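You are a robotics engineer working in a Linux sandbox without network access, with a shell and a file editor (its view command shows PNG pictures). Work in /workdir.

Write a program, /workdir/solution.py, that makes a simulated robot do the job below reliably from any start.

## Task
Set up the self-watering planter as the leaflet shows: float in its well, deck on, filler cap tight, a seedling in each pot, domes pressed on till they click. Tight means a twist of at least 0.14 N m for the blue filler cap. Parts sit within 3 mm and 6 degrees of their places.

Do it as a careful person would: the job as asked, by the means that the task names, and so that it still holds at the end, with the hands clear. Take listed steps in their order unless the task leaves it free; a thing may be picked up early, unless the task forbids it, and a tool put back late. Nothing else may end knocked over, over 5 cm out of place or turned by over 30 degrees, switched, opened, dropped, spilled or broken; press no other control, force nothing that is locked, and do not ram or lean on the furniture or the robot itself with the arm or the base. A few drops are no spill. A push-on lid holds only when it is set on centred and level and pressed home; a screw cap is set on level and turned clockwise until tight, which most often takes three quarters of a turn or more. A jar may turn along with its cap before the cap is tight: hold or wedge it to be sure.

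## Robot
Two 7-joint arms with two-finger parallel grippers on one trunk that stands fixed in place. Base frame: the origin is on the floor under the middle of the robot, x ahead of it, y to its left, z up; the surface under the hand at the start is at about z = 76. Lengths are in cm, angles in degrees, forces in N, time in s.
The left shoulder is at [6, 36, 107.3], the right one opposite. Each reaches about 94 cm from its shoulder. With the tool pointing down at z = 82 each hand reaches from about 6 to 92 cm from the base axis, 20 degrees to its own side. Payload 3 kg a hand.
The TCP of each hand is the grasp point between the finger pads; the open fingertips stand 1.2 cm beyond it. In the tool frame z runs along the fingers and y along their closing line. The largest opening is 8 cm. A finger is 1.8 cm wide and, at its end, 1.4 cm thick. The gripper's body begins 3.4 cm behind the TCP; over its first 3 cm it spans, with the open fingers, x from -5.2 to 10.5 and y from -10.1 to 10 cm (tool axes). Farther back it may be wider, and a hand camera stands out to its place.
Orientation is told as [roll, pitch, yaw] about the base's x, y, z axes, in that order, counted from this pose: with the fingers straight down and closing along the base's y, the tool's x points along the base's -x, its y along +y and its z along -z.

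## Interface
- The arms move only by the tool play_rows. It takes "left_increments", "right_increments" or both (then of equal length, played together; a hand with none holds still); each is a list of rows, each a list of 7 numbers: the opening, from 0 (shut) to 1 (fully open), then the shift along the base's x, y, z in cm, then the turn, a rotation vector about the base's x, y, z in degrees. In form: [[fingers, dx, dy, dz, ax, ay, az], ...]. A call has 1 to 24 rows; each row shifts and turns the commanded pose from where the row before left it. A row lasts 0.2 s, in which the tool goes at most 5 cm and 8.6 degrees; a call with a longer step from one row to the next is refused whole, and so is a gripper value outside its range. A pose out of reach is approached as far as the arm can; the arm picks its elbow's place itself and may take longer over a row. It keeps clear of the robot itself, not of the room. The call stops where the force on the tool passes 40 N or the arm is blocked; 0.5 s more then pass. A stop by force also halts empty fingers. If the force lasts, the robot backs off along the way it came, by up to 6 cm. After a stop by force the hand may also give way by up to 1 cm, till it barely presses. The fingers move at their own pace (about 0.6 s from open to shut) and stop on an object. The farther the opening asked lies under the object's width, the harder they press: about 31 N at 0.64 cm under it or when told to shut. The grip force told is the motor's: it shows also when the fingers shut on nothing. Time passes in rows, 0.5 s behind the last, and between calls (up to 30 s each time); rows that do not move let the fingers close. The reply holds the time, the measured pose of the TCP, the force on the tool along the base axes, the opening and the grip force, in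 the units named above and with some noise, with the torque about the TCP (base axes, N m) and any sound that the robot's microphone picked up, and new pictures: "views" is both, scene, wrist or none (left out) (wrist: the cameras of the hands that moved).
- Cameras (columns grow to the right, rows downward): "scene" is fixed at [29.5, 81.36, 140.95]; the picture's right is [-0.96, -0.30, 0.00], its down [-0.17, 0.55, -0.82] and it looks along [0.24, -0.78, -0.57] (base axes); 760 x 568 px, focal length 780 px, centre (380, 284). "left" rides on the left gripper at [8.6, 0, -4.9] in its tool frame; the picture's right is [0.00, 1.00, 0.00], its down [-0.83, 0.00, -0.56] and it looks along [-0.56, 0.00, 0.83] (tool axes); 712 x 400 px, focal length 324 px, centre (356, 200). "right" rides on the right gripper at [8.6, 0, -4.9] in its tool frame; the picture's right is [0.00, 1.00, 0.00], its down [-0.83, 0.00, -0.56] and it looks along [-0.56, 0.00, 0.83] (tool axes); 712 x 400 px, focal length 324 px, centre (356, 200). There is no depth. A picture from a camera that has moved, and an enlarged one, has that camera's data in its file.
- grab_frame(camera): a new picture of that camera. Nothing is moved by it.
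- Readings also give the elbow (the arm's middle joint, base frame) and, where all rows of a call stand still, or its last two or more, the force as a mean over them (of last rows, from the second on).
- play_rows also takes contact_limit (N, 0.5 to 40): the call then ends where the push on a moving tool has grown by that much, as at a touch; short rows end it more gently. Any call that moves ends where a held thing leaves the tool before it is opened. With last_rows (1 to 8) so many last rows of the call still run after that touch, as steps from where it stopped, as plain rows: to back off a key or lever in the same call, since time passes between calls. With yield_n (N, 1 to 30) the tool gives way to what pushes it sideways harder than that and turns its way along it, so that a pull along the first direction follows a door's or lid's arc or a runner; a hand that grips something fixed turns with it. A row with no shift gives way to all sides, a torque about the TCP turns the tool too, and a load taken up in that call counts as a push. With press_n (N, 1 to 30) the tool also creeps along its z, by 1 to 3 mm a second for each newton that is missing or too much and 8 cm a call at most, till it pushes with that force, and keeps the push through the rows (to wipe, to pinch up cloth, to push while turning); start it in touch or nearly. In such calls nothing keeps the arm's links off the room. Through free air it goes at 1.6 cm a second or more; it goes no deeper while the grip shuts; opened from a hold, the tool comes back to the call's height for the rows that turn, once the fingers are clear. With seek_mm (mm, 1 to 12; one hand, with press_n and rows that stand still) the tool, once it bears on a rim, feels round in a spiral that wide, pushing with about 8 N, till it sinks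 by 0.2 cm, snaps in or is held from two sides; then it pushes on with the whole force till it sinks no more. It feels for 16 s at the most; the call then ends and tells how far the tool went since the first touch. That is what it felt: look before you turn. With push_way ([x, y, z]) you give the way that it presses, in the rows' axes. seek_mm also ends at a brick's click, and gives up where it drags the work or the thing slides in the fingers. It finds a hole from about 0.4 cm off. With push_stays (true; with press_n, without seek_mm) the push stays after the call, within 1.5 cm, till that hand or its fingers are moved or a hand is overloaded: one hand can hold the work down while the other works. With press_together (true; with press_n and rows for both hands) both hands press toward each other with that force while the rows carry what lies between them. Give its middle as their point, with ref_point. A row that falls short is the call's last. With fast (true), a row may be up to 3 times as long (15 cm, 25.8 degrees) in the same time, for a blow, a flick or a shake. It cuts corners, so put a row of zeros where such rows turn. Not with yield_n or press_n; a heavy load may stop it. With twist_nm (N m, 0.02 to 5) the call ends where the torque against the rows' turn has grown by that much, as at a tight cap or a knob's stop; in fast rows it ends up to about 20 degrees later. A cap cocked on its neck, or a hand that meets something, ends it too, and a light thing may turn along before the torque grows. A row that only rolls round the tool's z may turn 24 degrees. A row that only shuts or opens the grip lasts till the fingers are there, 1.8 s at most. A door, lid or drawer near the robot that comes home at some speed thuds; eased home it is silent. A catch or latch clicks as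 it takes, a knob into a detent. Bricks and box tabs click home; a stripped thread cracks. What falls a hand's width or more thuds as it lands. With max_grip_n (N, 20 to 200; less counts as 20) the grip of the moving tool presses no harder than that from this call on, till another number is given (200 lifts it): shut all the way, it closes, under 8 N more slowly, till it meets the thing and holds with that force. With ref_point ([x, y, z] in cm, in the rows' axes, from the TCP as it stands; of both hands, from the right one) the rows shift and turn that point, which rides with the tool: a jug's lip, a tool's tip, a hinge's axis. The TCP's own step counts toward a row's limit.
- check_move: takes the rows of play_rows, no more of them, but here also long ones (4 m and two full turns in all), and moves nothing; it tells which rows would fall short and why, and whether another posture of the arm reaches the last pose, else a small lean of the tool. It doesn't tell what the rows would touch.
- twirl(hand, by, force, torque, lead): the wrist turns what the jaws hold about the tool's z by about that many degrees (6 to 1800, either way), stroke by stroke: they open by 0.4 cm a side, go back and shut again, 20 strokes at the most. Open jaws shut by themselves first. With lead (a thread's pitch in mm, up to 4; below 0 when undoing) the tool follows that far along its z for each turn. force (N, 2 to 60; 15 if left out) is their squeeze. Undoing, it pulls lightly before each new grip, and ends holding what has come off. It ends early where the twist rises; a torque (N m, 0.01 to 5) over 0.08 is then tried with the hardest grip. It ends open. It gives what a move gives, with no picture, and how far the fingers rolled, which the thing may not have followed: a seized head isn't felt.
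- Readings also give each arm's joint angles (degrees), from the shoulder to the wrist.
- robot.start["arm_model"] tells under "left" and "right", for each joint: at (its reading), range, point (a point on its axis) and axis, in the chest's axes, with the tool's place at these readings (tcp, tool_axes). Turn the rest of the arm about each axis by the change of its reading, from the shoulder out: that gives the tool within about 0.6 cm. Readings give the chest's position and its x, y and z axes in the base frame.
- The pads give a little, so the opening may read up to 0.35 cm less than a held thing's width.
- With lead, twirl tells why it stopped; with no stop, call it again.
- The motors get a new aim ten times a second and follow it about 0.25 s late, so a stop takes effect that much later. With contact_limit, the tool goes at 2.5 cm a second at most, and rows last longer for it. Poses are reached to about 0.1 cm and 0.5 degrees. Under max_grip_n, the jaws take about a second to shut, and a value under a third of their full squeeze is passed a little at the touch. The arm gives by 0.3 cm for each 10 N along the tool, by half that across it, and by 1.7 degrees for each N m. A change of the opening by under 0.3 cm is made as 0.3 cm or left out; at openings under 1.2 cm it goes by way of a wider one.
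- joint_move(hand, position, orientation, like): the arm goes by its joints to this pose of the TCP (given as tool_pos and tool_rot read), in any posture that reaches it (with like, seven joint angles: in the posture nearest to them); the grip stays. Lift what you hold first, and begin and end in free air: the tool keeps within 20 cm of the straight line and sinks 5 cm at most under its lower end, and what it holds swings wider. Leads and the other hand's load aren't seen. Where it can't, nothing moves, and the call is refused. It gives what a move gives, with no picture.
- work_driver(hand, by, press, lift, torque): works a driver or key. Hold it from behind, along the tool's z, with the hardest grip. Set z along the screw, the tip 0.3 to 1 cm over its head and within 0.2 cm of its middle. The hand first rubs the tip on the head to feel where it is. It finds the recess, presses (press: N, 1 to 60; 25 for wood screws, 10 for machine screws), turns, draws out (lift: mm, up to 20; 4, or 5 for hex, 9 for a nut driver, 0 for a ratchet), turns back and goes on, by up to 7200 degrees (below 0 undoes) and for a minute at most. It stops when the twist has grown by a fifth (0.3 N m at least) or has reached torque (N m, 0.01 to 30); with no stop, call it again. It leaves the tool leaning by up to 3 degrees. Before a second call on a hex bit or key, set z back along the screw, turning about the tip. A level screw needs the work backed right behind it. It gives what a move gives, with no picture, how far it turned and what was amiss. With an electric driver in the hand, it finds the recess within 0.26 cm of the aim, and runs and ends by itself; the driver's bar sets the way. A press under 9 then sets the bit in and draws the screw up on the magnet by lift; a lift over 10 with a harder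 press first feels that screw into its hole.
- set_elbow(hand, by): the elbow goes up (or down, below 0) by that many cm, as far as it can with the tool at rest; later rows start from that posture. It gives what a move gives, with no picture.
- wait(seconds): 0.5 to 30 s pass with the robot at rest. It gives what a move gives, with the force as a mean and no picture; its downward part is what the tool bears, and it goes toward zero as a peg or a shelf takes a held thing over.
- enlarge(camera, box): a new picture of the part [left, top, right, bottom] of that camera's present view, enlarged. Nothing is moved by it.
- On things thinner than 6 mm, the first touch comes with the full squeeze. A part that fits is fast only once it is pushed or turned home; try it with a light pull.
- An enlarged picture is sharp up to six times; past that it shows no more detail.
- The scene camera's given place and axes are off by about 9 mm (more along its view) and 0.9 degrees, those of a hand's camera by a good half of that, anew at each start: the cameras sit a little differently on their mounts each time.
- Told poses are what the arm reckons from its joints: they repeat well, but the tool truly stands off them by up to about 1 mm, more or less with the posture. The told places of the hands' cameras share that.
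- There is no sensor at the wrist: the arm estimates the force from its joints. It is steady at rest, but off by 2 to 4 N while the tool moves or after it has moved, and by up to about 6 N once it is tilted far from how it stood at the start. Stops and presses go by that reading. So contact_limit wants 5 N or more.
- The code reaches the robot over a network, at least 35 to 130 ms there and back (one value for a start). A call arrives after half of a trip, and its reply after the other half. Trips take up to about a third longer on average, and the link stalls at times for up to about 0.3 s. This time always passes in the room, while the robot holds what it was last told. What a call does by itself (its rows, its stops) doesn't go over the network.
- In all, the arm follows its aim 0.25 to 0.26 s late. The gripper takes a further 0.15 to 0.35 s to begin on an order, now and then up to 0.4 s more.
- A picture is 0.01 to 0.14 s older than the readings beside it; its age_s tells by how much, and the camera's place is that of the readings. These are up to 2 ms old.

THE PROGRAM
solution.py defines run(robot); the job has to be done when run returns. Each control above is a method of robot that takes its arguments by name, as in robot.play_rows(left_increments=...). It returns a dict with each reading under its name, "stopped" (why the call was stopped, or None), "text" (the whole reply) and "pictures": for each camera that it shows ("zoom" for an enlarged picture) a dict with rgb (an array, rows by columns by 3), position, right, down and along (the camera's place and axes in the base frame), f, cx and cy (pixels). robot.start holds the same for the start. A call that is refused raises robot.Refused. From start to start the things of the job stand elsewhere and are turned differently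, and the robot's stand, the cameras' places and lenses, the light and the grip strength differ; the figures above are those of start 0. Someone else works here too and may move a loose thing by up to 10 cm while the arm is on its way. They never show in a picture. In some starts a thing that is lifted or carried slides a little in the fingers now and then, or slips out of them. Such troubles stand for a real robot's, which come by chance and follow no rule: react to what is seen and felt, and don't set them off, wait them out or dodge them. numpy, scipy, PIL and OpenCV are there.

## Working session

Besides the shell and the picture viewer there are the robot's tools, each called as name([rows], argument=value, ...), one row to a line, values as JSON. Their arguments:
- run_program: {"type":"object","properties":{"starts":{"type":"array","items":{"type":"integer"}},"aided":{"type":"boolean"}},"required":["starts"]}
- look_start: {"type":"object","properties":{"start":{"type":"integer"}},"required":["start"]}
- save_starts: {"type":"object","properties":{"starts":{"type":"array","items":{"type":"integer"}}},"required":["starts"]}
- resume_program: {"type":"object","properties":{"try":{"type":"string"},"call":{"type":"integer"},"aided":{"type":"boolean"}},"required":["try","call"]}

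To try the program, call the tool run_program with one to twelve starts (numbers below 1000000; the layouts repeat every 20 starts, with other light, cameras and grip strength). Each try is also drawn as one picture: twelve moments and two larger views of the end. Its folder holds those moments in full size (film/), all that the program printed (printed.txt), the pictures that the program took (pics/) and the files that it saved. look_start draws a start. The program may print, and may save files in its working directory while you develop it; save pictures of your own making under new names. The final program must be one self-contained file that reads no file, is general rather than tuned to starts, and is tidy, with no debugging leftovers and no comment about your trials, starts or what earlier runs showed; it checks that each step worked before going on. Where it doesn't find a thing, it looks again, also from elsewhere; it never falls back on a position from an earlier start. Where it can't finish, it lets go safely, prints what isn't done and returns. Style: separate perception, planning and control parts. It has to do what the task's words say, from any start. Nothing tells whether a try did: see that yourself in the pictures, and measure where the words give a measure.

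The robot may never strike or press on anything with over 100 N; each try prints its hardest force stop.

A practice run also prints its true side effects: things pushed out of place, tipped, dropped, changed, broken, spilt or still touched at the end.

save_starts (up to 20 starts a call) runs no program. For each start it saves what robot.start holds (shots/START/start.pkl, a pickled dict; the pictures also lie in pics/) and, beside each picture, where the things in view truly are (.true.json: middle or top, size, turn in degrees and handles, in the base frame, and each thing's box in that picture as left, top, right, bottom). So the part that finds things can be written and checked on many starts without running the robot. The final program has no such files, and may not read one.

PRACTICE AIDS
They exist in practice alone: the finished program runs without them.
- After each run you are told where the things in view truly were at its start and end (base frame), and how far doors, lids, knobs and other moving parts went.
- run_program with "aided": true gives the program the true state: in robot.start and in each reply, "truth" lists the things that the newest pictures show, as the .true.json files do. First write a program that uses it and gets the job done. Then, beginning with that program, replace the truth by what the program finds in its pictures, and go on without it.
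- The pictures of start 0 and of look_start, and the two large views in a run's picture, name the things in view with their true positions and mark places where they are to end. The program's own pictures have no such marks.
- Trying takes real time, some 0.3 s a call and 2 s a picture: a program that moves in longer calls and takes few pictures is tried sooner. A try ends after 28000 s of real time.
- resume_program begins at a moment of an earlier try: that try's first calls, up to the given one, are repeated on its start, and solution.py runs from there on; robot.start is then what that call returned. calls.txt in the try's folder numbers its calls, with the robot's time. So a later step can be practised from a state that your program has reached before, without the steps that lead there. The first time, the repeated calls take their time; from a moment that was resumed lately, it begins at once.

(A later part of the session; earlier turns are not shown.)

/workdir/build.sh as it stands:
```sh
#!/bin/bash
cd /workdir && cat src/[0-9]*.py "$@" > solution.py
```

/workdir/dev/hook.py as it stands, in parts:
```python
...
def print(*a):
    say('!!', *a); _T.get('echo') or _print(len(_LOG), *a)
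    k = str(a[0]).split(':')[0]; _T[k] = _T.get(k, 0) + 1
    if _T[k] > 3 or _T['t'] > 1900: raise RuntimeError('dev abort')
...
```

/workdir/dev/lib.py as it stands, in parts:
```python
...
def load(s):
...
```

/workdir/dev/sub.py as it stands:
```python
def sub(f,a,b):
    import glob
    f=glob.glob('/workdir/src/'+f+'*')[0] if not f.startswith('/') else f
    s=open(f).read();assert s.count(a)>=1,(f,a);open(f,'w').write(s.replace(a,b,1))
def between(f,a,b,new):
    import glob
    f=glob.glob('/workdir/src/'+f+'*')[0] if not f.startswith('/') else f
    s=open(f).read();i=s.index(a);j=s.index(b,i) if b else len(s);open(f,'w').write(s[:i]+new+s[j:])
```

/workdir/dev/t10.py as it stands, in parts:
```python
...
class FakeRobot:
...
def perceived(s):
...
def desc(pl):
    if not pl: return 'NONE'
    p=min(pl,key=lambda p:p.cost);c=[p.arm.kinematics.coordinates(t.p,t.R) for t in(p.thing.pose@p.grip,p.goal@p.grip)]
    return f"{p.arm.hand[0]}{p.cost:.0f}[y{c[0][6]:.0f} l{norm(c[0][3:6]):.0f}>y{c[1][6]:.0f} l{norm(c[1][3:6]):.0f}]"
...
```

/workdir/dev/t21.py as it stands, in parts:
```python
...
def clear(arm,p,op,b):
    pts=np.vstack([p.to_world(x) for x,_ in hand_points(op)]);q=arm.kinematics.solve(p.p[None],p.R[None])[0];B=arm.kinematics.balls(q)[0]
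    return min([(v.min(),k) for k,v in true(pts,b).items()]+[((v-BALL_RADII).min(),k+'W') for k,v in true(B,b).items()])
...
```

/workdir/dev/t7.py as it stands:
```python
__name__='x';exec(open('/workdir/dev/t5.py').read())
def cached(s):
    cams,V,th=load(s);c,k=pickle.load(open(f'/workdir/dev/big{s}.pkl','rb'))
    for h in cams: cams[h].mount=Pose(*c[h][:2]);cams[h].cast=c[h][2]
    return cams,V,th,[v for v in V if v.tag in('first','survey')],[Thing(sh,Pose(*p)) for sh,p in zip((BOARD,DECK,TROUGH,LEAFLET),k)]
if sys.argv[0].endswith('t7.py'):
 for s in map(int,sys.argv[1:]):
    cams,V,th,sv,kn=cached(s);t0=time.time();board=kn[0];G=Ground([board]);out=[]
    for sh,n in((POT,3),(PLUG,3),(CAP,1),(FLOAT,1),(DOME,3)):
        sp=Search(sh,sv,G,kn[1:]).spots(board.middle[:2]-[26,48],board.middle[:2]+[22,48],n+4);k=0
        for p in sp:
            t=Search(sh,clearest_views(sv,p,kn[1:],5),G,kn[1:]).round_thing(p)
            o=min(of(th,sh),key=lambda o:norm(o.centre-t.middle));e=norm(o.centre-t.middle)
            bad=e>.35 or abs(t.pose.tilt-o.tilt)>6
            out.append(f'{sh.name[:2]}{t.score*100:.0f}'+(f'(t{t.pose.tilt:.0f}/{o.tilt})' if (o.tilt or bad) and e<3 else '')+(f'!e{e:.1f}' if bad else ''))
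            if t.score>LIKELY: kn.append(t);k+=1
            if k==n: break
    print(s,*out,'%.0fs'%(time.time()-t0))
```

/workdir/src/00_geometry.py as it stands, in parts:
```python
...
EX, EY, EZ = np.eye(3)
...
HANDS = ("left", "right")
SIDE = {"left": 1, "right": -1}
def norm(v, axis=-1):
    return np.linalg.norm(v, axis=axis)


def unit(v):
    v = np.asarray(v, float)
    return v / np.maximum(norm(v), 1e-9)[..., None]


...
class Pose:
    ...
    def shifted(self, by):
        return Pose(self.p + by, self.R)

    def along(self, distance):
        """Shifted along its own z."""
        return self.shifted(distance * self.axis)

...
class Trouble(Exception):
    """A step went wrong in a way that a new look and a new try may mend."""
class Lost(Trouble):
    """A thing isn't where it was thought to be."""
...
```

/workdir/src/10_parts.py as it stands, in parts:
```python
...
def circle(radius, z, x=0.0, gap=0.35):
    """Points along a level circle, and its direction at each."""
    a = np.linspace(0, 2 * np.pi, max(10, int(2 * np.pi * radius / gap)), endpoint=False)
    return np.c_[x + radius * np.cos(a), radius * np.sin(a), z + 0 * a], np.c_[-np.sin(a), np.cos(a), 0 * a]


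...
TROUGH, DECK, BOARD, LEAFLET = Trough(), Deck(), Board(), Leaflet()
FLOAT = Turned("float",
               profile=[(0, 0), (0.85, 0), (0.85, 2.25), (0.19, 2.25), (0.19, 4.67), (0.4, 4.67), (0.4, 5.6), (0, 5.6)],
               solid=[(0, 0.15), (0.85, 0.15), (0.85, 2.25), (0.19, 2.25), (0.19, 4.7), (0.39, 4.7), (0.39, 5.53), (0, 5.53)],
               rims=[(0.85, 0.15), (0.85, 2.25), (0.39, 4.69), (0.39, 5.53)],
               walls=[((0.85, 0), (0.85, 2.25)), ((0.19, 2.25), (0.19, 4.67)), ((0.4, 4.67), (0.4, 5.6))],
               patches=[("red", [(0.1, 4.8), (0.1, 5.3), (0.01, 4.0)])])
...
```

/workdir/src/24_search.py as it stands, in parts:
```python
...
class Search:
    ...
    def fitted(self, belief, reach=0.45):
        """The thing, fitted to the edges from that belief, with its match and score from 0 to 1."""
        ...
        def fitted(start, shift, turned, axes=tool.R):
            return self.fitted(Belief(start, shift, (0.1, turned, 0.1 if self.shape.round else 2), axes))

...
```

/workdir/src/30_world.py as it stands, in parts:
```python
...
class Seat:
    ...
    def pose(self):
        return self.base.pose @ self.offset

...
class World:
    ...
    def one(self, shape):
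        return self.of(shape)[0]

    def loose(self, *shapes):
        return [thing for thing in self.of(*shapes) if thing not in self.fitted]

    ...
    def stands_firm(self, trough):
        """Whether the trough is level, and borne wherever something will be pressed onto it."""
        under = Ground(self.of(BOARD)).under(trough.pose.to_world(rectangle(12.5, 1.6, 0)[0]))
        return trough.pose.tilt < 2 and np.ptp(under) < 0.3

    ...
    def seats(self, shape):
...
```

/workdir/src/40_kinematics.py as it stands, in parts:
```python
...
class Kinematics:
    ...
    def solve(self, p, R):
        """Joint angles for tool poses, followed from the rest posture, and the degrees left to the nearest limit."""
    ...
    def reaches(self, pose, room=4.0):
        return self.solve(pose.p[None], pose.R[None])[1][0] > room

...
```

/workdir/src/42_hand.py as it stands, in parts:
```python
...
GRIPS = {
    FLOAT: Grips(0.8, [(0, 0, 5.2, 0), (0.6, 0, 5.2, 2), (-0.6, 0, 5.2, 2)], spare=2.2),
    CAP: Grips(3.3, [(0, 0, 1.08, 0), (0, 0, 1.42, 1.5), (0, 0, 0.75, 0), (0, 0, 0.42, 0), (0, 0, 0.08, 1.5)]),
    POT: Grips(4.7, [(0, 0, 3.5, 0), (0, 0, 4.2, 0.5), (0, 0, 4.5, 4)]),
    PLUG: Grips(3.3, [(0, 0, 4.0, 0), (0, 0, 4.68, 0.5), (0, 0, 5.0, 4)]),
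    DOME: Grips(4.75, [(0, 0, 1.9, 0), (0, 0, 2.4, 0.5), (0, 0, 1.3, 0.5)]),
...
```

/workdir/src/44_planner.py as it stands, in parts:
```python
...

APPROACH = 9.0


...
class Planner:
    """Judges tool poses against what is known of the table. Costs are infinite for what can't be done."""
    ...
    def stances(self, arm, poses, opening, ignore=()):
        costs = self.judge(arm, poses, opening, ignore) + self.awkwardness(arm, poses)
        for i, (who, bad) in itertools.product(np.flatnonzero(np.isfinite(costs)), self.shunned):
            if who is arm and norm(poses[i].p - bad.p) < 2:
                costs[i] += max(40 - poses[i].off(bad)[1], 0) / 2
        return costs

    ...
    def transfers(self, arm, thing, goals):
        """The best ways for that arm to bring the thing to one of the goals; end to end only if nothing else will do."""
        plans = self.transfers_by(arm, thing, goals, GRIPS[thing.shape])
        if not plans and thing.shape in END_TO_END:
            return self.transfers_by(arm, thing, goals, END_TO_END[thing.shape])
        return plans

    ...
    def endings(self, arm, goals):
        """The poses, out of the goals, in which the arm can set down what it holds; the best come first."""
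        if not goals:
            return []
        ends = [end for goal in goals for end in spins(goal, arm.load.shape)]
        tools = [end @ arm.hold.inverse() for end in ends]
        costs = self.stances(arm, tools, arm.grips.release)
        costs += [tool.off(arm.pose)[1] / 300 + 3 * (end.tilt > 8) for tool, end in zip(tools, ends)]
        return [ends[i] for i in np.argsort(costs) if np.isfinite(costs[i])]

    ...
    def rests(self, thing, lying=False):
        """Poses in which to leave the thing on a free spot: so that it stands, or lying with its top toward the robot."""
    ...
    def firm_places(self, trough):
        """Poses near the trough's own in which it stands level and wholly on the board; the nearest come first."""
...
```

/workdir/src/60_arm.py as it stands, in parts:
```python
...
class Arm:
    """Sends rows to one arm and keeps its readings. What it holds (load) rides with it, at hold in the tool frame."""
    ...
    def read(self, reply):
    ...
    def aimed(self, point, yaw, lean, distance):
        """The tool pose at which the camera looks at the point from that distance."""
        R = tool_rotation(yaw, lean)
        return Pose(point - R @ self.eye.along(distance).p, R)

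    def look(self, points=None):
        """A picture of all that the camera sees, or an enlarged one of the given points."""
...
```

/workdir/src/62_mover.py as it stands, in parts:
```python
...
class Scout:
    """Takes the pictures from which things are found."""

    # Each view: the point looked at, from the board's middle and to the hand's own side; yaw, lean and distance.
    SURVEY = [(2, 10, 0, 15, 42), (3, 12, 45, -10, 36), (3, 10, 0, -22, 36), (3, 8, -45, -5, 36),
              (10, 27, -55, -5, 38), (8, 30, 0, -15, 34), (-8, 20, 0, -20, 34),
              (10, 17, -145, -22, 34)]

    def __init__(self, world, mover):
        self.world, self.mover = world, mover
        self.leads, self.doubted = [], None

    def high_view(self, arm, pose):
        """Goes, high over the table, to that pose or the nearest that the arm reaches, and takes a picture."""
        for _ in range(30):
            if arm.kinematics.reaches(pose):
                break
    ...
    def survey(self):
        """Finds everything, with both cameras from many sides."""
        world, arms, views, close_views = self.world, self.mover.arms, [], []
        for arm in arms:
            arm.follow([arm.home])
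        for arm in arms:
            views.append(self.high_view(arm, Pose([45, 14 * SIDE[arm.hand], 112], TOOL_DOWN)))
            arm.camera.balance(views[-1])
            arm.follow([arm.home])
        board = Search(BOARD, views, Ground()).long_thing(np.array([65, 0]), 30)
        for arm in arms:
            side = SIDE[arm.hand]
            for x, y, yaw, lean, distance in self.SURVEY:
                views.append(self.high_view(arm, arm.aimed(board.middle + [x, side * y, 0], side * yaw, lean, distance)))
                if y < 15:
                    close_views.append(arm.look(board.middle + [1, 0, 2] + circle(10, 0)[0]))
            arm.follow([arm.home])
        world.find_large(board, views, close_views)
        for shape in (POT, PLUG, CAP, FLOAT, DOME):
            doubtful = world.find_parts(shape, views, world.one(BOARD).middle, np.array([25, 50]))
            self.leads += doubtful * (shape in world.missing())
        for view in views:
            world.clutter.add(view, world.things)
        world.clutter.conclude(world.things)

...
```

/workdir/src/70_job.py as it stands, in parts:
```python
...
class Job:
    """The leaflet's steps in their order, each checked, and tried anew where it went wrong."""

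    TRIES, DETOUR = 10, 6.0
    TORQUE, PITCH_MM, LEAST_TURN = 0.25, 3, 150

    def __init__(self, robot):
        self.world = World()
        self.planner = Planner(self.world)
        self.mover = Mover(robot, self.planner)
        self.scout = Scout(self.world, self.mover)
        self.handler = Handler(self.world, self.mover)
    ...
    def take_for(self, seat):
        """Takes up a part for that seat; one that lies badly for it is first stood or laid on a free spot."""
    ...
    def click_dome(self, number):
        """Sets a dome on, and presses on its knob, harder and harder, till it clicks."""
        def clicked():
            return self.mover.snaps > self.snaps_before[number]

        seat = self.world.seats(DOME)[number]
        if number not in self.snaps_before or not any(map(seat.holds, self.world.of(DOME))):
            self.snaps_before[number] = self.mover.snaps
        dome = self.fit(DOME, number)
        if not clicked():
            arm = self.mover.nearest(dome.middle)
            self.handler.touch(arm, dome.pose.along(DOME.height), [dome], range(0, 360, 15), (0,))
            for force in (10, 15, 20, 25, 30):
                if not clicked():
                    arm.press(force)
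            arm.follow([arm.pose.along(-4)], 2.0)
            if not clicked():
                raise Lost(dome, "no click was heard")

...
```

```bash
cd /workdir && cat src/26_clutter.py; cat dev/getsurvey.py dev/svlib.py dev/t27.py dev/t21.py; ls dev; sed -n 1,40p src/00_geometry.py
```

```text
# ======================================================================================================
# Perception: things that are no part of the job
# ======================================================================================================

class Clutter:
    """The room that other things may take up: what the pictures don't show to be in front of a known surface."""

    CELL, LOW, SIZE = 1.5, np.array([33.0, -78.0, TABLE_Z + 1.0]), np.array([54, 105, 32])

    def __init__(self):
        self.points = self.LOW + self.CELL * grid(*map(np.arange, self.SIZE))
        self.seen, self.bare = np.zeros((2, len(self.points)), np.float32)
        self.explained = np.zeros(len(self.points), bool)
        self.distances, self.open_table = np.full(self.SIZE, 99.0), np.zeros(self.SIZE[:2], bool)

    def add(self, view, known):
        large = [thing for thing in known if not thing.shape.round]
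        backdrop = np.maximum.reduce([view.colour(name, 1) for name in ("pale", "green")]) * ~view.clear_of(large, 1)
        bare = cv2.erode(np.uint8(backdrop + view.colour("wood", 1) > 0.4), np.ones((5, 5), np.uint8))
        row, column, inside = (a[0] for a in view.cells(self.points, np.zeros((1, 3)), 1))
        inside &= view.clear_of(view.fingers + [thing for thing in known if thing.shape.round], 1)[row, column]
        for thing in large:
            behind = inside & ~view.clear_of([thing], 1)[row, column]
            inside[behind] = ~thing.hides(self.points[behind], view.eye.p)
        self.seen += inside
        self.bare += inside * bare[row, column]

    def conclude(self, known):
        """Keeps the suspect room that is joined to the table and not over a known thing, and the unseen room above it."""
        for thing in known:
            points = self.points if thing.shape is LEAFLET else self.points * [1, 1, 0] + thing.middle * EZ
            self.explained |= thing.distance(points) < (0.5 if thing.shape is BOARD else 2.2)
        seen, bare, explained = (a.reshape(self.SIZE) for a in (self.seen, self.bare, self.explained))
        unrefuted = bare < 0.05 * seen + 0.1
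        labels = ndimage.label(unrefuted & (seen > 2) & ~explained, np.ones((3, 3, 3)))[0]
        taken = np.isin(labels, labels[..., 0]) & (labels > 0)
        stout = ndimage.binary_opening(taken, np.ones((2, 2, 1)))
        taken |= np.logical_or.accumulate(stout, axis=2) & unrefuted & (seen <= 2)
        self.open_table = (bare[..., 0] > 0.6 * seen[..., 0]) & (seen[..., 0] > 1)
        if taken.any():
            self.distances = self.CELL * (ndimage.distance_transform_edt(~taken) - ndimage.distance_transform_edt(taken) + taken)

    def cells(self, points):
        return tuple(np.moveaxis(np.rint((points - self.LOW) / self.CELL).astype(int).clip(0, self.SIZE - 1), -1, 0))

    def distance(self, points):
        return np.maximum(self.distances[self.cells(points)], self.LOW[0] - points[..., 0])

    def is_open(self, points):
        """Whether the table was seen to be bare at those points."""
        return self.open_table[self.cells(points)[:2]] & (points[..., 0] > self.LOW[0])


"getsurvey.py RUN : saves the survey's pictures and the found things"
import sys,pickle
src=open('/workdir/dev/replay.py').read()
sys.argv=[sys.argv[0],sys.argv[1],'quiet']
a,b=src.split("_T['echo']=True")
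exec(a)
VS=[]
after(Clutter,'add',lambda r,s,v,k:VS.append(v))
def done(r,s,known):
    names={id(v):k for k,v in globals().items() if k.isupper()}
    out=[dict(pic=dict(rgb=cv2.imencode('.png',v.rgb)[1],position=v.told.p,right=v.told.R[:,0],down=v.told.R[:,1],along=v.told.R[:,2],f=v.f,cx=v.centre[0]+.5,cy=v.centre[1]+.5),tool=(v.tool.p,v.tool.R),opening=2*norm(v.fingers[0].pose.p-v.tool.p),mount=(v.camera.mount.p,v.camera.mount.R),cast=v.camera.cast) for v in VS]
    pickle.dump((out,[(names[id(t.shape)],t.pose.p,t.pose.R) for t in known]),open('/workdir/dev/sv%s.pkl'%RUN.split('start')[1],'wb'));raise End
after(Clutter,'conclude',done)
exec("_T['echo']=True"+b)
exec(open('/workdir/dev/lib.py').read())
def survey(s):
    out,th=pickle.load(open(f'/workdir/dev/sv{s}.pkl','rb'));V=[]
    for h in out:
        c=Camera();c.mount=Pose(*h['mount']);c.cast=h['cast']
        V.append(View(c,{**h['pic'],'rgb':cv2.imdecode(h['pic']['rgb'],-1)},Pose(*h['tool']),h['opening']))
    return V,[Thing(globals()[n],Pose(p,R)) for n,p,R in th]
exec(open('/workdir/dev/svlib.py').read())
PT=dict(hop=(22,-41,97.5),hopc=(22.5,-44,96),body=(22.5,-44,90),base=(18,-40,77),handle=(.5,-34,83.5),pot=(.5,-46,82),bottle=(24,-21,86),neck=(25.5,-21,94),head=(24,-8,114),col=(34,-8,95),sbase=(22,-8,77))
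for s in sys.argv[1:]:
    V,known=survey(s);b=known[0].middle*[1,1,0];C=Clutter();idx=[np.ravel_multi_index(C.cells(b+p),C.SIZE) for p in PT.values()];rows=[]
    for v in V:
        s0,b0=C.seen[idx].copy(),C.bare[idx].copy();C.add(v,known);rows.append(C.seen[idx]-s0+C.bare[idx]-b0)
    C.conclude(known);print('start',s)
    for k,r,p in zip(PT,np.array(rows).T,PT.values()): print('  %-7s'%k,''.join('.oX'[int(a)] for a in r),'%.1f'%C.distance(b+p))
"true clearance of planned picks"
import re
__name__='x';exec(open('/workdir/dev/t10.py').read().split("if sys.argv[0].endswith('t10")[0])
def cyl(p,c,r,z0,z1):
    d=np.c_[np.hypot(p[:,0]-c[0],p[:,1]-c[1])-r,np.maximum(z0-p[:,2],p[:,2]-z1)];return norm(d.clip(0))+d.max(1).clip(max=0)
def true(p,b):
    p=p-[b[0],b[1],0]
    return dict(bottle=np.minimum(cyl(p,(25.5,-21),4.1,76,91),cyl(p,(25.5,-21),2,76,95.5)),base=box_distance(p,(20.6,-14,76),(40,-2,78.3)),head=box_distance(p,(20.6,-12,111.5),(36,-4,117.5)),tube=cyl(p,(26.5,-8),.5,95,112),
      pot=cyl(p,(.5,-46.5),4.5,76,85),handle=norm(p[:,None]-np.linspace([.5,-41,82.2],[.5,-33.2,83.7],12)).min(1)-.8,mill=np.min([box_distance(p,(15.6,-51.5,76),(32,-36.5,77.6)),cyl(p,(22.5,-44),4.2,76,93),cyl(p,(22.5,-44),6.2,93,99.5)],0))
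def clear(arm,p,op,b):
    pts=np.vstack([p.to_world(x) for x,_ in hand_points(op)]);q=arm.kinematics.solve(p.p[None],p.R[None])[0];B=arm.kinematics.balls(q)[0]
    return min([(v.min(),k) for k,v in true(pts,b).items()]+[((v-BALL_RADII).min(),k+'W') for k,v in true(B,b).items()])
if sys.argv[0].endswith('t21.py'):
 for s in map(int,sys.argv[1:]):
    W=perceived(s);r=FakeRobot(s);arms=[Arm(r,h) for h in HANDS];P=Planner(W);b=W.one(BOARD).middle;tr=W.one(TROUGH);out=[];t0=time.time()
    if not W.stands_firm(tr): tr.pose=P.firm_places(tr)[0]
    W.fitted=[tr]
    for sh,n in((FLOAT,1),(DECK,1),(CAP,1),(POT,3),(PLUG,3),(DOME,3)):
      for i in range(n):
        goal=W.seats(sh)[i].pose;t=W.loose(sh)[0]
        if sh in (FLOAT,CAP,DOME,DECK):
          pl=[p for t in W.loose(sh) for a in arms for p in P.transfers(a,t,[goal])]
          if not pl and sh.round: pl=[p for t in W.loose(sh) for a in arms for p in P.transfers(a,t,P.rests(t)) or P.transfers(a,t,P.rests(t,True))];out.append('ASIDE')
          if pl:
            p=min(pl,key=lambda p:p.cost);t=p.thing;g=t.pose@p.grip;c=min(clear(p.arm,g.along(-d),GRIPS[sh].opening,b) for d in (0,3,6,9))
            if c[0]<2 or re.search("l[3-9][0-9]>",desc(pl)): out.append(f'{sh.name[:2]} {desc(pl)} {c[1]} {c[0]:.1f}')
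          else: out.append(sh.name+'NONE%.0f'%t.pose.tilt)
        t.pose=goal;W.fitted.append(t)
    print(s,*out,'%.0fs'%(time.time()-t0),sep=' | ',flush=True)
X8.pkl
X8b.pkl
big0.pkl
big1.pkl
big10.pkl
big11.pkl
big12.pkl
big13.pkl
big14.pkl
big15.pkl
big16.pkl
big17.pkl
big18.pkl
big19.pkl
big2.pkl
big3.pkl
big4.pkl
big5.pkl
big6.pkl
big7.pkl
big8.pkl
big9.pkl
brief.sh
cal0.py
close.pkl
col.pkl
collect.py
e1.py
e2.py
e3.py
e4.py
e5.py
e6.py
e7.py
e8.py
e9.py
getheld.py
getsurvey.py
held_017_start0.pkl
held_017_start15.pkl
held_017_start8.pkl
held_017_start9.pkl
held_019_start1.pkl
held_019_start14.pkl
held_019_start15.pkl
held_019_start16.pkl
held_019_start17.pkl
held_019_start2.pkl
held_019_start4.pkl
heldlib.py
hook.py
lib.py
m1.py
m2.py
m3.py
meas.py
mkworld.py
moved.py
presses.py
replay.py
small0.pkl
small1.pkl
small10.pkl
small11.pkl
small12.pkl
small13.pkl
small14.pkl
small15.pkl
small16.pkl
small17.pkl
small18.pkl
small19.pkl
small2.pkl
small3.pkl
small4.pkl
small5.pkl
small6.pkl
small7.pkl
small8.pkl
small9.pkl
solution_020.py
sub.py
survey_only.py
sv1.pkl
sv10.pkl
sv11.pkl
sv12.pkl
sv14.pkl
sv15.pkl
sv16.pkl
sv17.pkl
sv2.pkl
sv4.pkl
sv9.pkl
svlib.py
t1.py
t10.py
t11.py
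t12.py
t13.py
t14.py
t15.py
t16.py
t17.py
t18.py
t19.py
t2.py
t20.py
t21.py
t22.py
t23.py
t24.py
t25.py
t26.py
t27.py
t28.py
t29.py
t29.sh
t3.py
t4.py
t5.py
t6.py
t7.py
t8.py
t9.py
tr.py
w1.pkl
w10.pkl
w11.pkl
w12.pkl
w14.pkl
w15.pkl
w16.pkl
w17.pkl
w2.pkl
w4.pkl
w9.pkl
x0.py
"""Set up the self-watering planter: float, deck, filler cap, pots, seedlings, domes.

Parts of this file, in order: geometry, part models, perception, planning, control, the job.
Lengths are in cm, angles in degrees, forces in N, all in the robot's base frame unless said otherwise.
"""
import itertools
import re
from contextlib import contextmanager
from functools import partial

import cv2
import numpy as np
from scipy import ndimage
from scipy.linalg import block_diag
from scipy.spatial.transform import Rotation

# ======================================================================================================
# Geometry
# ======================================================================================================

EX, EY, EZ = np.eye(3)
TOOL_DOWN = np.diag([-1.0, 1.0, -1.0])
HANDS = ("left", "right")
SIDE = {"left": 1, "right": -1}


def norm(v, axis=-1):
    return np.linalg.norm(v, axis=axis)


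def unit(v):
    v = np.asarray(v, float)
    return v / np.maximum(norm(v), 1e-9)[..., None]


def wrap(angle):
    return (angle + 180.0) % 360.0 - 180.0


def turn(vector):
```

View /workdir/runs/020_start12/film.png

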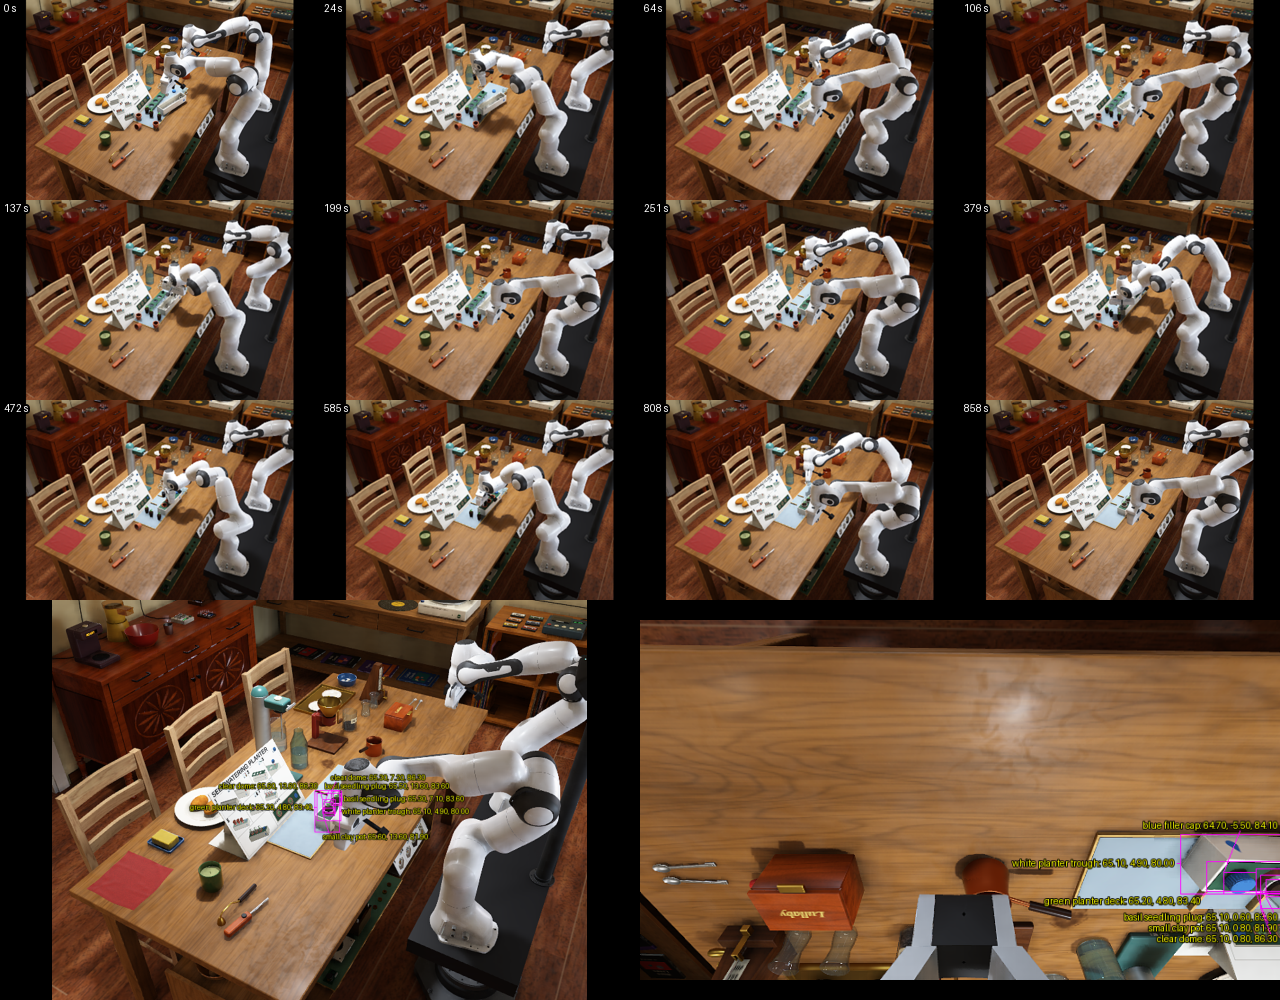

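```bash
cd /workdir && python - <<'EOF'
import pickle
start,log=pickle.load(open('runs/020_start12/log.pkl','rb'))
last=None
for i,(n,k,r) in enumerate(log,1):
    if isinstance(r,str): continue
    for t in r.get('truth') or []:
        if t['name']=='coffee pot' and (t['centre'],t['yaw'],t['tilt'])!=last:
            last=(t['centre'],t['yaw'],t['tilt']);print(i,last)
EOF
cat dev/t10.py dev/mkworld.py; cat dev/replay.py | head -50
```

```text
1 ([72.0, -36.3, 80.5], 90.0, 0)
109 ([72.1, -37.5, 80.4], 87.0, 6)
110 ([72.1, -37.5, 80.4], 87.0, 5)
111 ([72.0, -37.5, 80.4], 87.0, 6)
112 ([72.0, -37.6, 80.4], 87.0, 6)
113 ([72.0, -37.8, 80.4], 87.0, 4)
114 ([72.1, -38.1, 80.5], 87.0, 0)
"planner offline on perceived layouts"
__name__='x';exec(open('/workdir/dev/t7.py').read().split("if sys.argv")[0])
class FakeRobot:
    def __init__(s,st): s.start=pickle.load(open(f'/workdir/shots/{st}/start.pkl','rb'))
def perceived(s):
    if os.path.exists(f'/workdir/dev/w{s}.pkl'):
        th,seen,bare=pickle.load(open(f'/workdir/dev/w{s}.pkl','rb'));W=World();W.things=[Thing(globals()[n],Pose(p,R)) for n,p,R in th]
        W.clutter.seen,W.clutter.bare=seen,bare;W.clutter.conclude(W.things);return W
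    cams,V,th,sv,kn=cached(s);f=f'/workdir/dev/small{s}.pkl';shs=(POT,PLUG,CAP,FLOAT,DOME)
    if not os.path.exists(f):
        G=Ground(kn[:1]);out=[]
        for t in th:
            if t.shape.round:
                z=[v for v in V if v.aim is not None and v.tag not in('cal','survey','first') and norm(np.array(v.aim)-t.centre)<.3]
                r=Search(t.shape,z,G,kn[1:]).round_thing(t.centre);out.append((shs.index(t.shape),r.pose.p,r.pose.R))
        pickle.dump(out,open(f,'wb'))
    W=World();W.things=kn+[Thing(shs[i],Pose(p,R)) for i,p,R in pickle.load(open(f,'rb'))]
    for v in sv: W.clutter.add(v,W.things)
    W.clutter.conclude(W.things);return W
def desc(pl):
    if not pl: return 'NONE'
    p=min(pl,key=lambda p:p.cost);c=[p.arm.kinematics.coordinates(t.p,t.R) for t in(p.thing.pose@p.grip,p.goal@p.grip)]
    return f"{p.arm.hand[0]}{p.cost:.0f}[y{c[0][6]:.0f} l{norm(c[0][3:6]):.0f}>y{c[1][6]:.0f} l{norm(c[1][3:6]):.0f}]"
if sys.argv[0].endswith('t10.py'):
 for s in map(int,sys.argv[1:]):
    W=perceived(s);r=FakeRobot(s);arms=[Arm(r,h) for h in HANDS];P=Planner(W);t0=time.time();out=[]
    tr=W.one(TROUGH)
    if not W.stands_firm(tr):
        g=P.firm_places(tr)[:1];out.append('TR %.1f %.0f '%g[0].off(tr.pose)+desc([p for a in arms for p in P.transfers(a,tr,g)]));tr.pose=g[0]
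    W.fitted=[tr];W.level=tr.pose.p[2]
    for sh,n in((FLOAT,1),(DECK,1),(CAP,1),(POT,3),(PLUG,3),(DOME,3)):
      for i in range(n):
        seat=W.seats(sh)[i];goal=seat.pose
        pl=[p for t in W.loose(sh) for a in arms for p in P.transfers(a,t,[goal])]
        if pl: p=min(pl,key=lambda p:p.cost);t=p.thing;d=desc(pl)
        else: t=W.loose(sh)[0];d='NONE'
        if sh.round and (not pl or t.pose.tilt>45):
            d+=' up:'+desc([p for a in arms for p in P.transfers(a,t,P.rests(t))])
            if 'up:NONE' in d: d+=' lie:'+desc([p for a in arms for p in P.transfers(a,t,P.rests(t,True))])
        out.append(sh.name[:2]+(f'({t.pose.tilt:.0f})' if t.pose.tilt>5 else '')+' '+d);t.pose=goal;W.fitted.append(t)
    print(s,*out,'%.0fs'%(time.time()-t0),sep=' | ',flush=True)
"store the world after the survey of a run"
import sys,copyreg
for run in sys.argv[1:]:
    g={'__name__':'x'};sys.argv=['x',run,'quiet','73'];exec(open('/workdir/dev/replay.py').read(),g)
    W=g['STATE']['job'].world;names={id(v):k for k,v in g.items() if k.isupper()}
    g['pickle'].dump(([(names[id(t.shape)],t.pose.p,t.pose.R) for t in W.things],W.clutter.seen,W.clutter.bare),open('/workdir/dev/w%s.pkl'%run.split('start')[1],'wb'))
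    print(run,[(t.name[:2],round(t.score,2)) for t in W.things])
"replay.py RUN [own] [calls...] : runs the program against a logged try; draws the last fit made after each given call"
import sys,glob,os,pickle
os.environ['OMP_NUM_THREADS']='1';os.environ['OPENBLAS_NUM_THREADS']='1'
RUN=sorted(glob.glob(f'/workdir/runs/{sys.argv[1]}*'))[0];ARG=sys.argv[2:]
if 'own' in ARG: ARG.remove('own');exec(compile(open(RUN+'/solution.py').read(),'sol','exec'))
else:
    for _f in sorted(glob.glob('/workdir/src/[0-9]*.py'))+['/workdir/dev/hook.py']: exec(compile(open(_f).read(),_f,'exec'))
_s=open('/workdir/dev/lib.py').read();exec(_s[_s.index('def draw'):])
WANT=[int(a) for a in ARG if a.isdigit()];FITS={};STATE={}
class End(BaseException): pass
class Replay:
    class Refused(Exception): pass
    def __init__(s): s.start,s.log=pickle.load(open(RUN+'/log.pkl','rb'));s.i=0
    def __getattr__(s,name):
        def call(**k):
            if s.i>=len(s.log) or (WANT and s.i>=max(WANT)): raise End
            while s.log[s.i][0]!=name or (name=='play_rows' and set(k)!=set(s.log[s.i][1])):
                if name=='check_move': return dict(text='every row is in reach')
                if name=='play_rows' and s.log[s.i][0]!='check_move' and not (s.log[s.i][0]=='play_rows' and len(s.log[s.i][1])==1): _LOG.append(None) if 0 else 0;return s.last
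                s.i+=1;_LOG.append(('skip',))
                if s.i>=len(s.log): raise End
            r=s.log[s.i][2];s.i+=1
            if isinstance(r,str): raise s.Refused(r)
            if 'left_tool_pos' in r: s.last=r
            return {**r,'pictures':{c:{**p,'rgb':cv2.imdecode(p['rgb'],-1)} for c,p in r['pictures'].items()}}
        return call
def keep(r,s,*b):
    if len(_LOG) in WANT: FITS.setdefault((len(_LOG),s.shape.name,id(s.views[-1]),len(s.views)),[]).append((r,s.views,[Thing(o.shape,o.pose) for o in s.others]))
after(Search,'fitted',keep)
after(Job,'__init__',lambda r,s,*a:STATE.update(job=s))
_T['echo']=True
if 'quiet' in ARG: _print=lambda *a:None
try: _run(Spy(Replay()))
except (End,RuntimeError): pass
import builtins;print=builtins.print
def overlays():
    ims=[]
    for k,c in FITS.items():
        t,vs,oth=max(c,key=lambda c:c[0].score)
        if len(vs)==1 or 'all' in ARG:
            for v in vs[-2:]:
                im=draw(v,[t],oth);cv2.putText(im,f'{k[0]} {k[1]} s{t.score:.2f} m{t.match:.2f} t{t.pose.tilt:.0f}',(4,16),0,.55,(255,255,0),2);ims.append(im)
    return ims
if WANT and sys.argv[0].endswith('replay.py'): save(overlays(),2,1 if len(FITS)<7 else .8)
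```

```bash
cd /workdir && python dev/mkworld.py 020_start12 020_start11 020_start10 020_start3 020_start5 020_start6 020_start7 2>&1 | cut -c1-250; cat > dev/t30.py <<'EOF'
__name__='x';exec(open('/workdir/dev/t21.py').read().split("if sys.argv[0].endswith('t21")[0])
s=int(sys.argv[1]);W=perceived(s);C=W.clutter;b=W.one(BOARD).middle
taken=C.distances<=0;top=np.where(taken.any(2),(taken*np.arange(1,33)).max(2),0)
print('board',b)
xs=C.LOW[0]+1.5*np.arange(54);ys=C.LOW[1]+1.5*np.arange(105)
J=[j for j in range(104,-1,-1) if -52<ys[j]-b[1]<-8]
print('     '+''.join('%3d'%round(b[1]-ys[j]) for j in J))
for i in range(53,-1,-1):
    if -8<xs[i]-b[0]<32: print('%4.0f '%(xs[i]-b[0])+''.join('%3s'%(int(1.5*top[i,j]-.5) if top[i,j] else '.') for j in J))
r=FakeRobot(s);arms=[Arm(r,h) for h in HANDS];P=Planner(W);tr=W.one(TROUGH)
if not W.stands_firm(tr): tr.pose=P.firm_places(tr)[0]
W.fitted=[tr];sh=globals()[sys.argv[2]]
for t in W.loose(sh):
  print(t.middle-b)
  pl=sorted([p for a in arms for p in P.transfers(a,t,[W.seats(sh)[0].pose] if sh is FLOAT else P.rests(t))],key=lambda p:p.cost)
  for p in pl[:12]:
    g=t.pose@p.grip;c=min(clear(p.arm,g.along(-d),GRIPS[sh].opening,b) for d in (0,3,6,9));print(desc([p]),'%.1f'%c[0],c[1])
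EOF
python dev/t30.py 12 FLOAT
```

```text
020_start12 [('wo', 0.68), ('de', 0.53), ('tr', 0.83), ('le', 0.76), ('po', 0.86), ('po', 0.85), ('po', 0.8), ('se', 0.83), ('se', 0.81), ('se', 0.81), ('fi', 0.79), ('fl', 0.75), ('do', 0.89), ('do', 0.87), ('do', 0.84)]
020_start11 [('wo', 0.63), ('de', 0.52), ('tr', 0.79), ('le', 0.66), ('po', 0.83), ('po', 0.82), ('po', 0.81), ('se', 0.78), ('se', 0.73), ('se', 0.6), ('fi', 0.84), ('fl', 0.75), ('do', 0.84), ('do', 0.81), ('do', 0.73)]
020_start10 [('wo', 0.65), ('de', 0.7), ('tr', 0.81), ('le', 0.72), ('po', 0.85), ('po', 0.84), ('po', 0.83), ('se', 0.82), ('se', 0.82), ('se', 0.74), ('fi', 0.8), ('fl', 0.74), ('do', 0.88), ('do', 0.82), ('do', 0.77)]
020_start3 [('wo', 0.67), ('de', 0.53), ('tr', 0.75), ('le', 0.73), ('po', 0.8), ('po', 0.79), ('po', 0.79), ('se', 0.75), ('se', 0.71), ('se', 0.71), ('fi', 0.85), ('fl', 0.69), ('do', 0.83), ('do', 0.82), ('do', 0.77)]
020_start5 [('wo', 0.7), ('de', 0.59), ('tr', 0.78), ('le', 0.72), ('po', 0.83), ('po', 0.82), ('po', 0.76), ('se', 0.81), ('se', 0.77), ('se', 0.76), ('fi', 0.84), ('fl', 0.66), ('do', 0.82), ('do', 0.8), ('do', 0.8)]
020_start6 [('wo', 0.64), ('de', 0.64), ('tr', 0.81), ('le', 0.72), ('po', 0.81), ('po', 0.81), ('po', 0.81), ('se', 0.78), ('se', 0.76), ('se', 0.56), ('fi', 0.81), ('fl', 0.73), ('do', 0.81), ('do', 0.8), ('do', 0.69)]
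020_start7 [('wo', 0.65), ('de', 0.67), ('tr', 0.76), ('le', 0.68), ('po', 0.83), ('po', 0.82), ('po', 0.82), ('se', 0.76), ('se', 0.73), ('se', 0.72), ('fi', 0.82), ('fl', 0.7), ('do', 0.79), ('do', 0.77), ('do', 0.75)]
board [71.62  4.99 76.47]
       9 11 12 14 15 17 18 20 21 23 24 26 27 29 30 32 33 35 36 38 39 41 42 44 45 47 48 50 51
  32  47 47 47  2  . 47 47 47 47 47 47 47 47 47  .  .  .  . 47 47 47 47 47 47 47 47 47 47 47
  30  47 47 47  .  . 47 47 47 47 47 47 47 47 47  .  .  .  . 47 47 47 47 47 47 47 47 47 47 47
  29  47 47  4  .  . 47 47 47 47 47 47 47 47 47  .  .  .  . 47 47 47 47 47 47 47 47 47 47 47
  27  47 13  .  4  . 47 47 47 47 47 47 47 47  .  .  .  .  . 47 47 47 47 47 47 47 47 47 47 47
  26  47  8  .  .  . 47 47 47 47 47 47 47 10  .  .  .  .  . 47 47 47 47 47 47 47 47 47 47 47
  24   7  8  .  .  . 47 47 47 47 47 47 47  . 13  .  .  .  . 47 47 47 47 47 47 47 47 47 47 47
  23   .  8  .  1  . 47 47 47 47 47 47 47 47  .  .  .  .  . 47 47 47 47 47 47 47 47 47 47 47
  21   .  8  5  2 11 47 47 47 47 47 47 47 47  .  .  .  .  . 47 47 47 47 47 47 47 47 47 47 47
  20   1  5  1  .  . 47 47 47 47 47  . 16  .  .  .  .  .  . 47 47 47 47 47 47 47 47 47 47 47
  18   .  .  .  . 13 47 47 47 47 47  .  .  .  .  .  .  .  . 47 47 47 47 47 47 47 47 47 47 47
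  17   .  .  .  .  .  .  .  .  . 19 17  .  .  .  .  .  .  . 47 47 47 47 47 47 47 47 47 47 47
  15   .  .  .  .  .  .  .  .  .  . 17  .  .  .  .  .  .  . 47 47 47 47 47 47 47 47 47 47 47
  14   .  .  .  .  .  .  .  .  .  . 19  .  .  .  .  .  .  .  . 47 47 47 47 47 47 47 47 13 13
  12   .  .  .  .  .  .  .  .  .  .  . 19  .  .  .  .  .  .  .  .  . 11 47 47 47 47 47 14  .
  11   .  .  .  .  .  .  .  .  .  .  .  .  .  .  .  .  .  .  .  .  . 14 47 47 11 47 47  .  .
   9   .  .  .  .  .  .  .  .  .  .  .  .  .  .  .  .  .  .  .  .  . 16  . 13 47 47 16  .  .
   8   .  .  .  .  .  .  .  .  .  .  .  .  .  .  .  .  .  .  .  . 16  .  .  . 47 47  .  .  .
   6   .  .  .  .  .  .  .  .  .  .  .  .  .  .  .  .  .  .  .  .  .  .  .  . 19  .  .  .  .
   5   .  .  .  .  .  .  .  .  .  .  .  .  .  .  .  .  .  .  .  .  .  .  .  . 47 47  .  .  .
   3   .  .  .  .  .  .  .  .  .  .  .  .  .  .  .  .  .  .  .  .  .  . 47 47 47 47 47 47 47
   2   .  .  .  .  .  .  .  .  .  .  .  .  .  .  .  .  .  .  5 47 47 47 47 47 47 47 47 47 47
   0   .  .  .  .  .  .  .  .  .  .  .  .  .  .  .  .  8  8 47 47 47 47 47 47 47 47 47 47 47
  -1   .  .  .  .  .  .  .  .  .  .  .  .  .  .  .  .  1  1 47 47 47 47 47 47 47 47 47 47  .
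  -3   .  .  .  .  .  .  .  .  .  .  .  .  .  .  .  .  .  . 17  . 47 47 47 47 47 47 47 47  .
  -4   .  .  .  .  .  .  .  .  .  .  .  .  .  .  .  .  .  .  . 14 47 47 47 47 47 47 47  .  .
  -6   .  .  .  .  .  .  .  .  .  .  .  .  .  .  .  .  .  .  . 17 47 47 47  7  .  .  .  .  .
  -7   .  .  .  .  .  .  .  .  .  .  .  .  .  .  .  .  .  .  . 16 11 10  .  .  .  .  .  .  .
[  8.28 -32.03   2.38]
r17[y120 l40>y30 l40] -0.4 handle
r19[y120 l30>y30 l30] -0.2 handle
r19[y120 l40>y30 l40] -0.4 handle
r19[y135 l40>y45 l40] -0.5 handle
r19[y120 l40>y30 l40] -0.4 handle
r20[y-60 l30>y-90 l30] -0.2 handle
r20[y120 l30>y30 l30] -0.5 handle
r20[y-45 l30>y75 l30] -0.7 handle
r20[y-45 l20>y45 l20] -0.1 handle
r20[y120 l50>y30 l50] -0.6 handle
r21[y-45 l20>y45 l20] -0.2 handle
r21[y-60 l30>y60 l30] -0.5 handle
```

```bash
cd /workdir && cat dev/survey_only.py; cat > /tmp/e.py <<'EOF'
exec(open('/workdir/dev/sub.py').read())
# plug grip, slack for endings, detour
sub('42',"(0, 0, 4.68, 0.5)","(0, 0, 4.75, 0.5)")
sub('44',"""        costs = self.stances(arm, tools, arm.grips.release)
""","""        costs = self.stances(arm, [tool.shifted(BY_FEEL * EZ) for tool in tools], arm.grips.release)
""")
sub('44',"APPROACH = 9.0\n","APPROACH = 9.0  # the straight way in to a grasp\nBY_FEEL = 0.2  # the last of the way down, which need not be clear\n")
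sub('70',"TRIES, DETOUR = 10, 6.0","TRIES, DETOUR = 10, 3.0")
sub('70','''            if not clicked():
                raise Lost(dome, "no click was heard")
''','''            if not clicked():
                self.world.fitted.remove(dome)
                self.take_for(seat)
                raise Trouble("no click was heard, so the dome is set on anew")
''')
sub('62','''              (10, 17, -145, -22, 34)]
''','''              (10, 17, -145, -22, 34)]
    OVERVIEW = [(14, 32, -60, -5, 62), (16, 40, 0, -5, 62), (12, 30, 0, -22, 60), (18, 14, 0, 0, 66), (14, 32, 50, -5, 62)]
''')
sub('62','''                    close_views.append(arm.look(board.middle + [1, 0, 2] + circle(10, 0)[0]))
''','''                    close_views.append(arm.look(board.middle + [1, 0, 2] + circle(10, 0)[0]))
            for x, y, yaw, lean, distance in self.OVERVIEW:
                far_views.append(self.high_view(arm, arm.aimed(board.middle + [x, side * y, 0], side * yaw, lean, distance)))
''')
sub('62',"world, arms, views, close_views = self.world, self.mover.arms, [], []","world, arms, views, close_views, far_views = self.world, self.mover.arms, [], [], []")
sub('62',"        for view in views:\n            world.clutter","        for view in views + far_views:\n            world.clutter")
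EOF
python /tmp/e.py; grep -n "PAD" src/*.py | head -3; cat > dev/t31.py <<'EOF'
__name__='x';exec(open('/workdir/dev/t10.py').read().split("if sys.argv[0].endswith('t10")[0])
r=FakeRobot(0)
for b in ([56.5,-10,76.5],[71.5,10,76.5],[71.5,-10,76.5],[56.5,10,76.5]):
  for h in HANDS[1:]:
    a=Arm(r,h);s=SIDE[h]
    for x,y,yaw,lean,d in Scout.OVERVIEW:
        pose=a.aimed(np.array(b)+[x,s*y,0],s*yaw,lean,d);p0=pose.p
        for _ in range(30):
            if a.kinematics.reaches(pose): break
            out = (pose.p - a.kinematics.points[0]) * [1, 1, 0]
            pose = pose.shifted(1.5 * unit(out) * np.sign(55 - norm(out)))
        print(b,p0.round(),pose.p.round(),a.kinematics.solve(pose.p[None],pose.R[None])[0].round(),_)
EOF
python dev/t31.py
```

```text
def _steps(self): yield "find the parts", self.scout.survey
Job.steps = _steps
src/24_search.py:5:TABLE_Z, PAD = 76.0, 0.3
src/24_search.py:123:            pivot = tool.along(PAD)
src/42_hand.py:29:            self.poses.append(frame @ Pose(pad, tool_rotation(yaw, lean)).along(-PAD))
[56.5, -10, 76.5] [ 60. -61. 125.] [ 60. -61. 125.] [[  0.   8. -26.  83.  -2.  90. -86.]] 0
[56.5, -10, 76.5] [ 51. -50. 125.] [ 51. -50. 125.] [[  3. -14. -17. 106.  -5.  92. -13.]] 0
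[56.5, -10, 76.5] [ 62. -40. 127.] [ 62. -40. 127.] [[  2.  24.  -9.  53.   2. 125.  -6.]] 0
[56.5, -10, 76.5] [ 46. -24. 126.] [ 46. -24. 126.] [[ 15. -24.   1. 116.   0.  89.  16.]] 0
[56.5, -10, 76.5] [ 56. -25. 125.] [ 56. -25. 125.] [[ 9. -6.  1. 99.  4. 90. 60.]] 0
[71.5, 10, 76.5] [ 75. -41. 125.] [ 73. -41. 125.] [[  1.  31.  -8.  48.  -1. 104. -65.]] 1
[71.5, 10, 76.5] [ 66. -30. 125.] [ 66. -30. 125.] [[ 9. 12. -4. 75.  1. 97.  5.]] 0
[71.5, 10, 76.5] [ 77. -20. 127.] [ 62. -23. 127.] [[ 11.  30.  -0.  43.   5. 128.  13.]] 10
[71.5, 10, 76.5] [ 61.  -4. 126.] [ 61.  -4. 126.] [[23. 18. 10. 67. -3. 96. 32.]] 0
[71.5, 10, 76.5] [ 71.  -5. 125.] [ 67.  -7. 125.] [[ 20.  31.   6.  48.   2. 102.  76.]] 3
[71.5, -10, 76.5] [ 75. -61. 125.] [ 70. -60. 125.] [[-10.  35. -17.  42.   5. 104. -83.]] 3
[71.5, -10, 76.5] [ 66. -50. 125.] [ 66. -50. 125.] [[ -1.  16. -15.  71.   3.  99. -15.]] 0
[71.5, -10, 76.5] [ 77. -40. 127.] [ 64. -39. 127.] [[  2.  31.  -9.  42.   2. 129.  -5.]] 9
[71.5, -10, 76.5] [ 61. -24. 126.] [ 61. -24. 126.] [[13.  2. -0. 88.  0. 90. 12.]] 0
[71.5, -10, 76.5] [ 71. -25. 125.] [ 71. -25. 125.] [[  9.  27.  -2.  54.   5. 102.  58.]] 0
[56.5, 10, 76.5] [ 60. -41. 125.] [ 60. -41. 125.] [[ 10.  -2. -13.  94.  -5.  90. -63.]] 0
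[56.5, 10, 76.5] [ 51. -30. 125.] [ 51. -30. 125.] [[ 12. -16.  -4. 109.  -0.  92.   8.]] 0
[56.5, 10, 76.5] [ 62. -20. 127.] [ 61. -21. 127.] [[ 13.  25.   1.  52.   6. 125.  16.]] 1
[56.5, 10, 76.5] [ 46.  -4. 126.] [ 46.  -4. 126.] [[ 23.  -8.  14. 100.   2.  88.  37.]] 0
[56.5, 10, 76.5] [ 56.  -5. 125.] [ 56.  -5. 125.] [[20.  7. 11. 84.  4. 90. 81.]] 0
```

```bash
cd /workdir && cat > /tmp/e.py <<'EOF'
exec(open('/workdir/dev/sub.py').read())
o='''            for x, y, yaw, lean, distance in self.OVERVIEW:
                far_views.append(self.high_view(arm, arm.aimed(board.middle + [x, side * y, 0], side * yaw, lean, distance)))
'''
sub('62',o,'')
sub('62',"            for x, y, yaw, lean, distance in self.SURVEY:\n",o+"            for x, y, yaw, lean, distance in self.SURVEY:\n")
EOF
python /tmp/e.py; ./build.sh dev/hook.py dev/survey_only.py; python -c "import solution"
```

```text
(no output)
```

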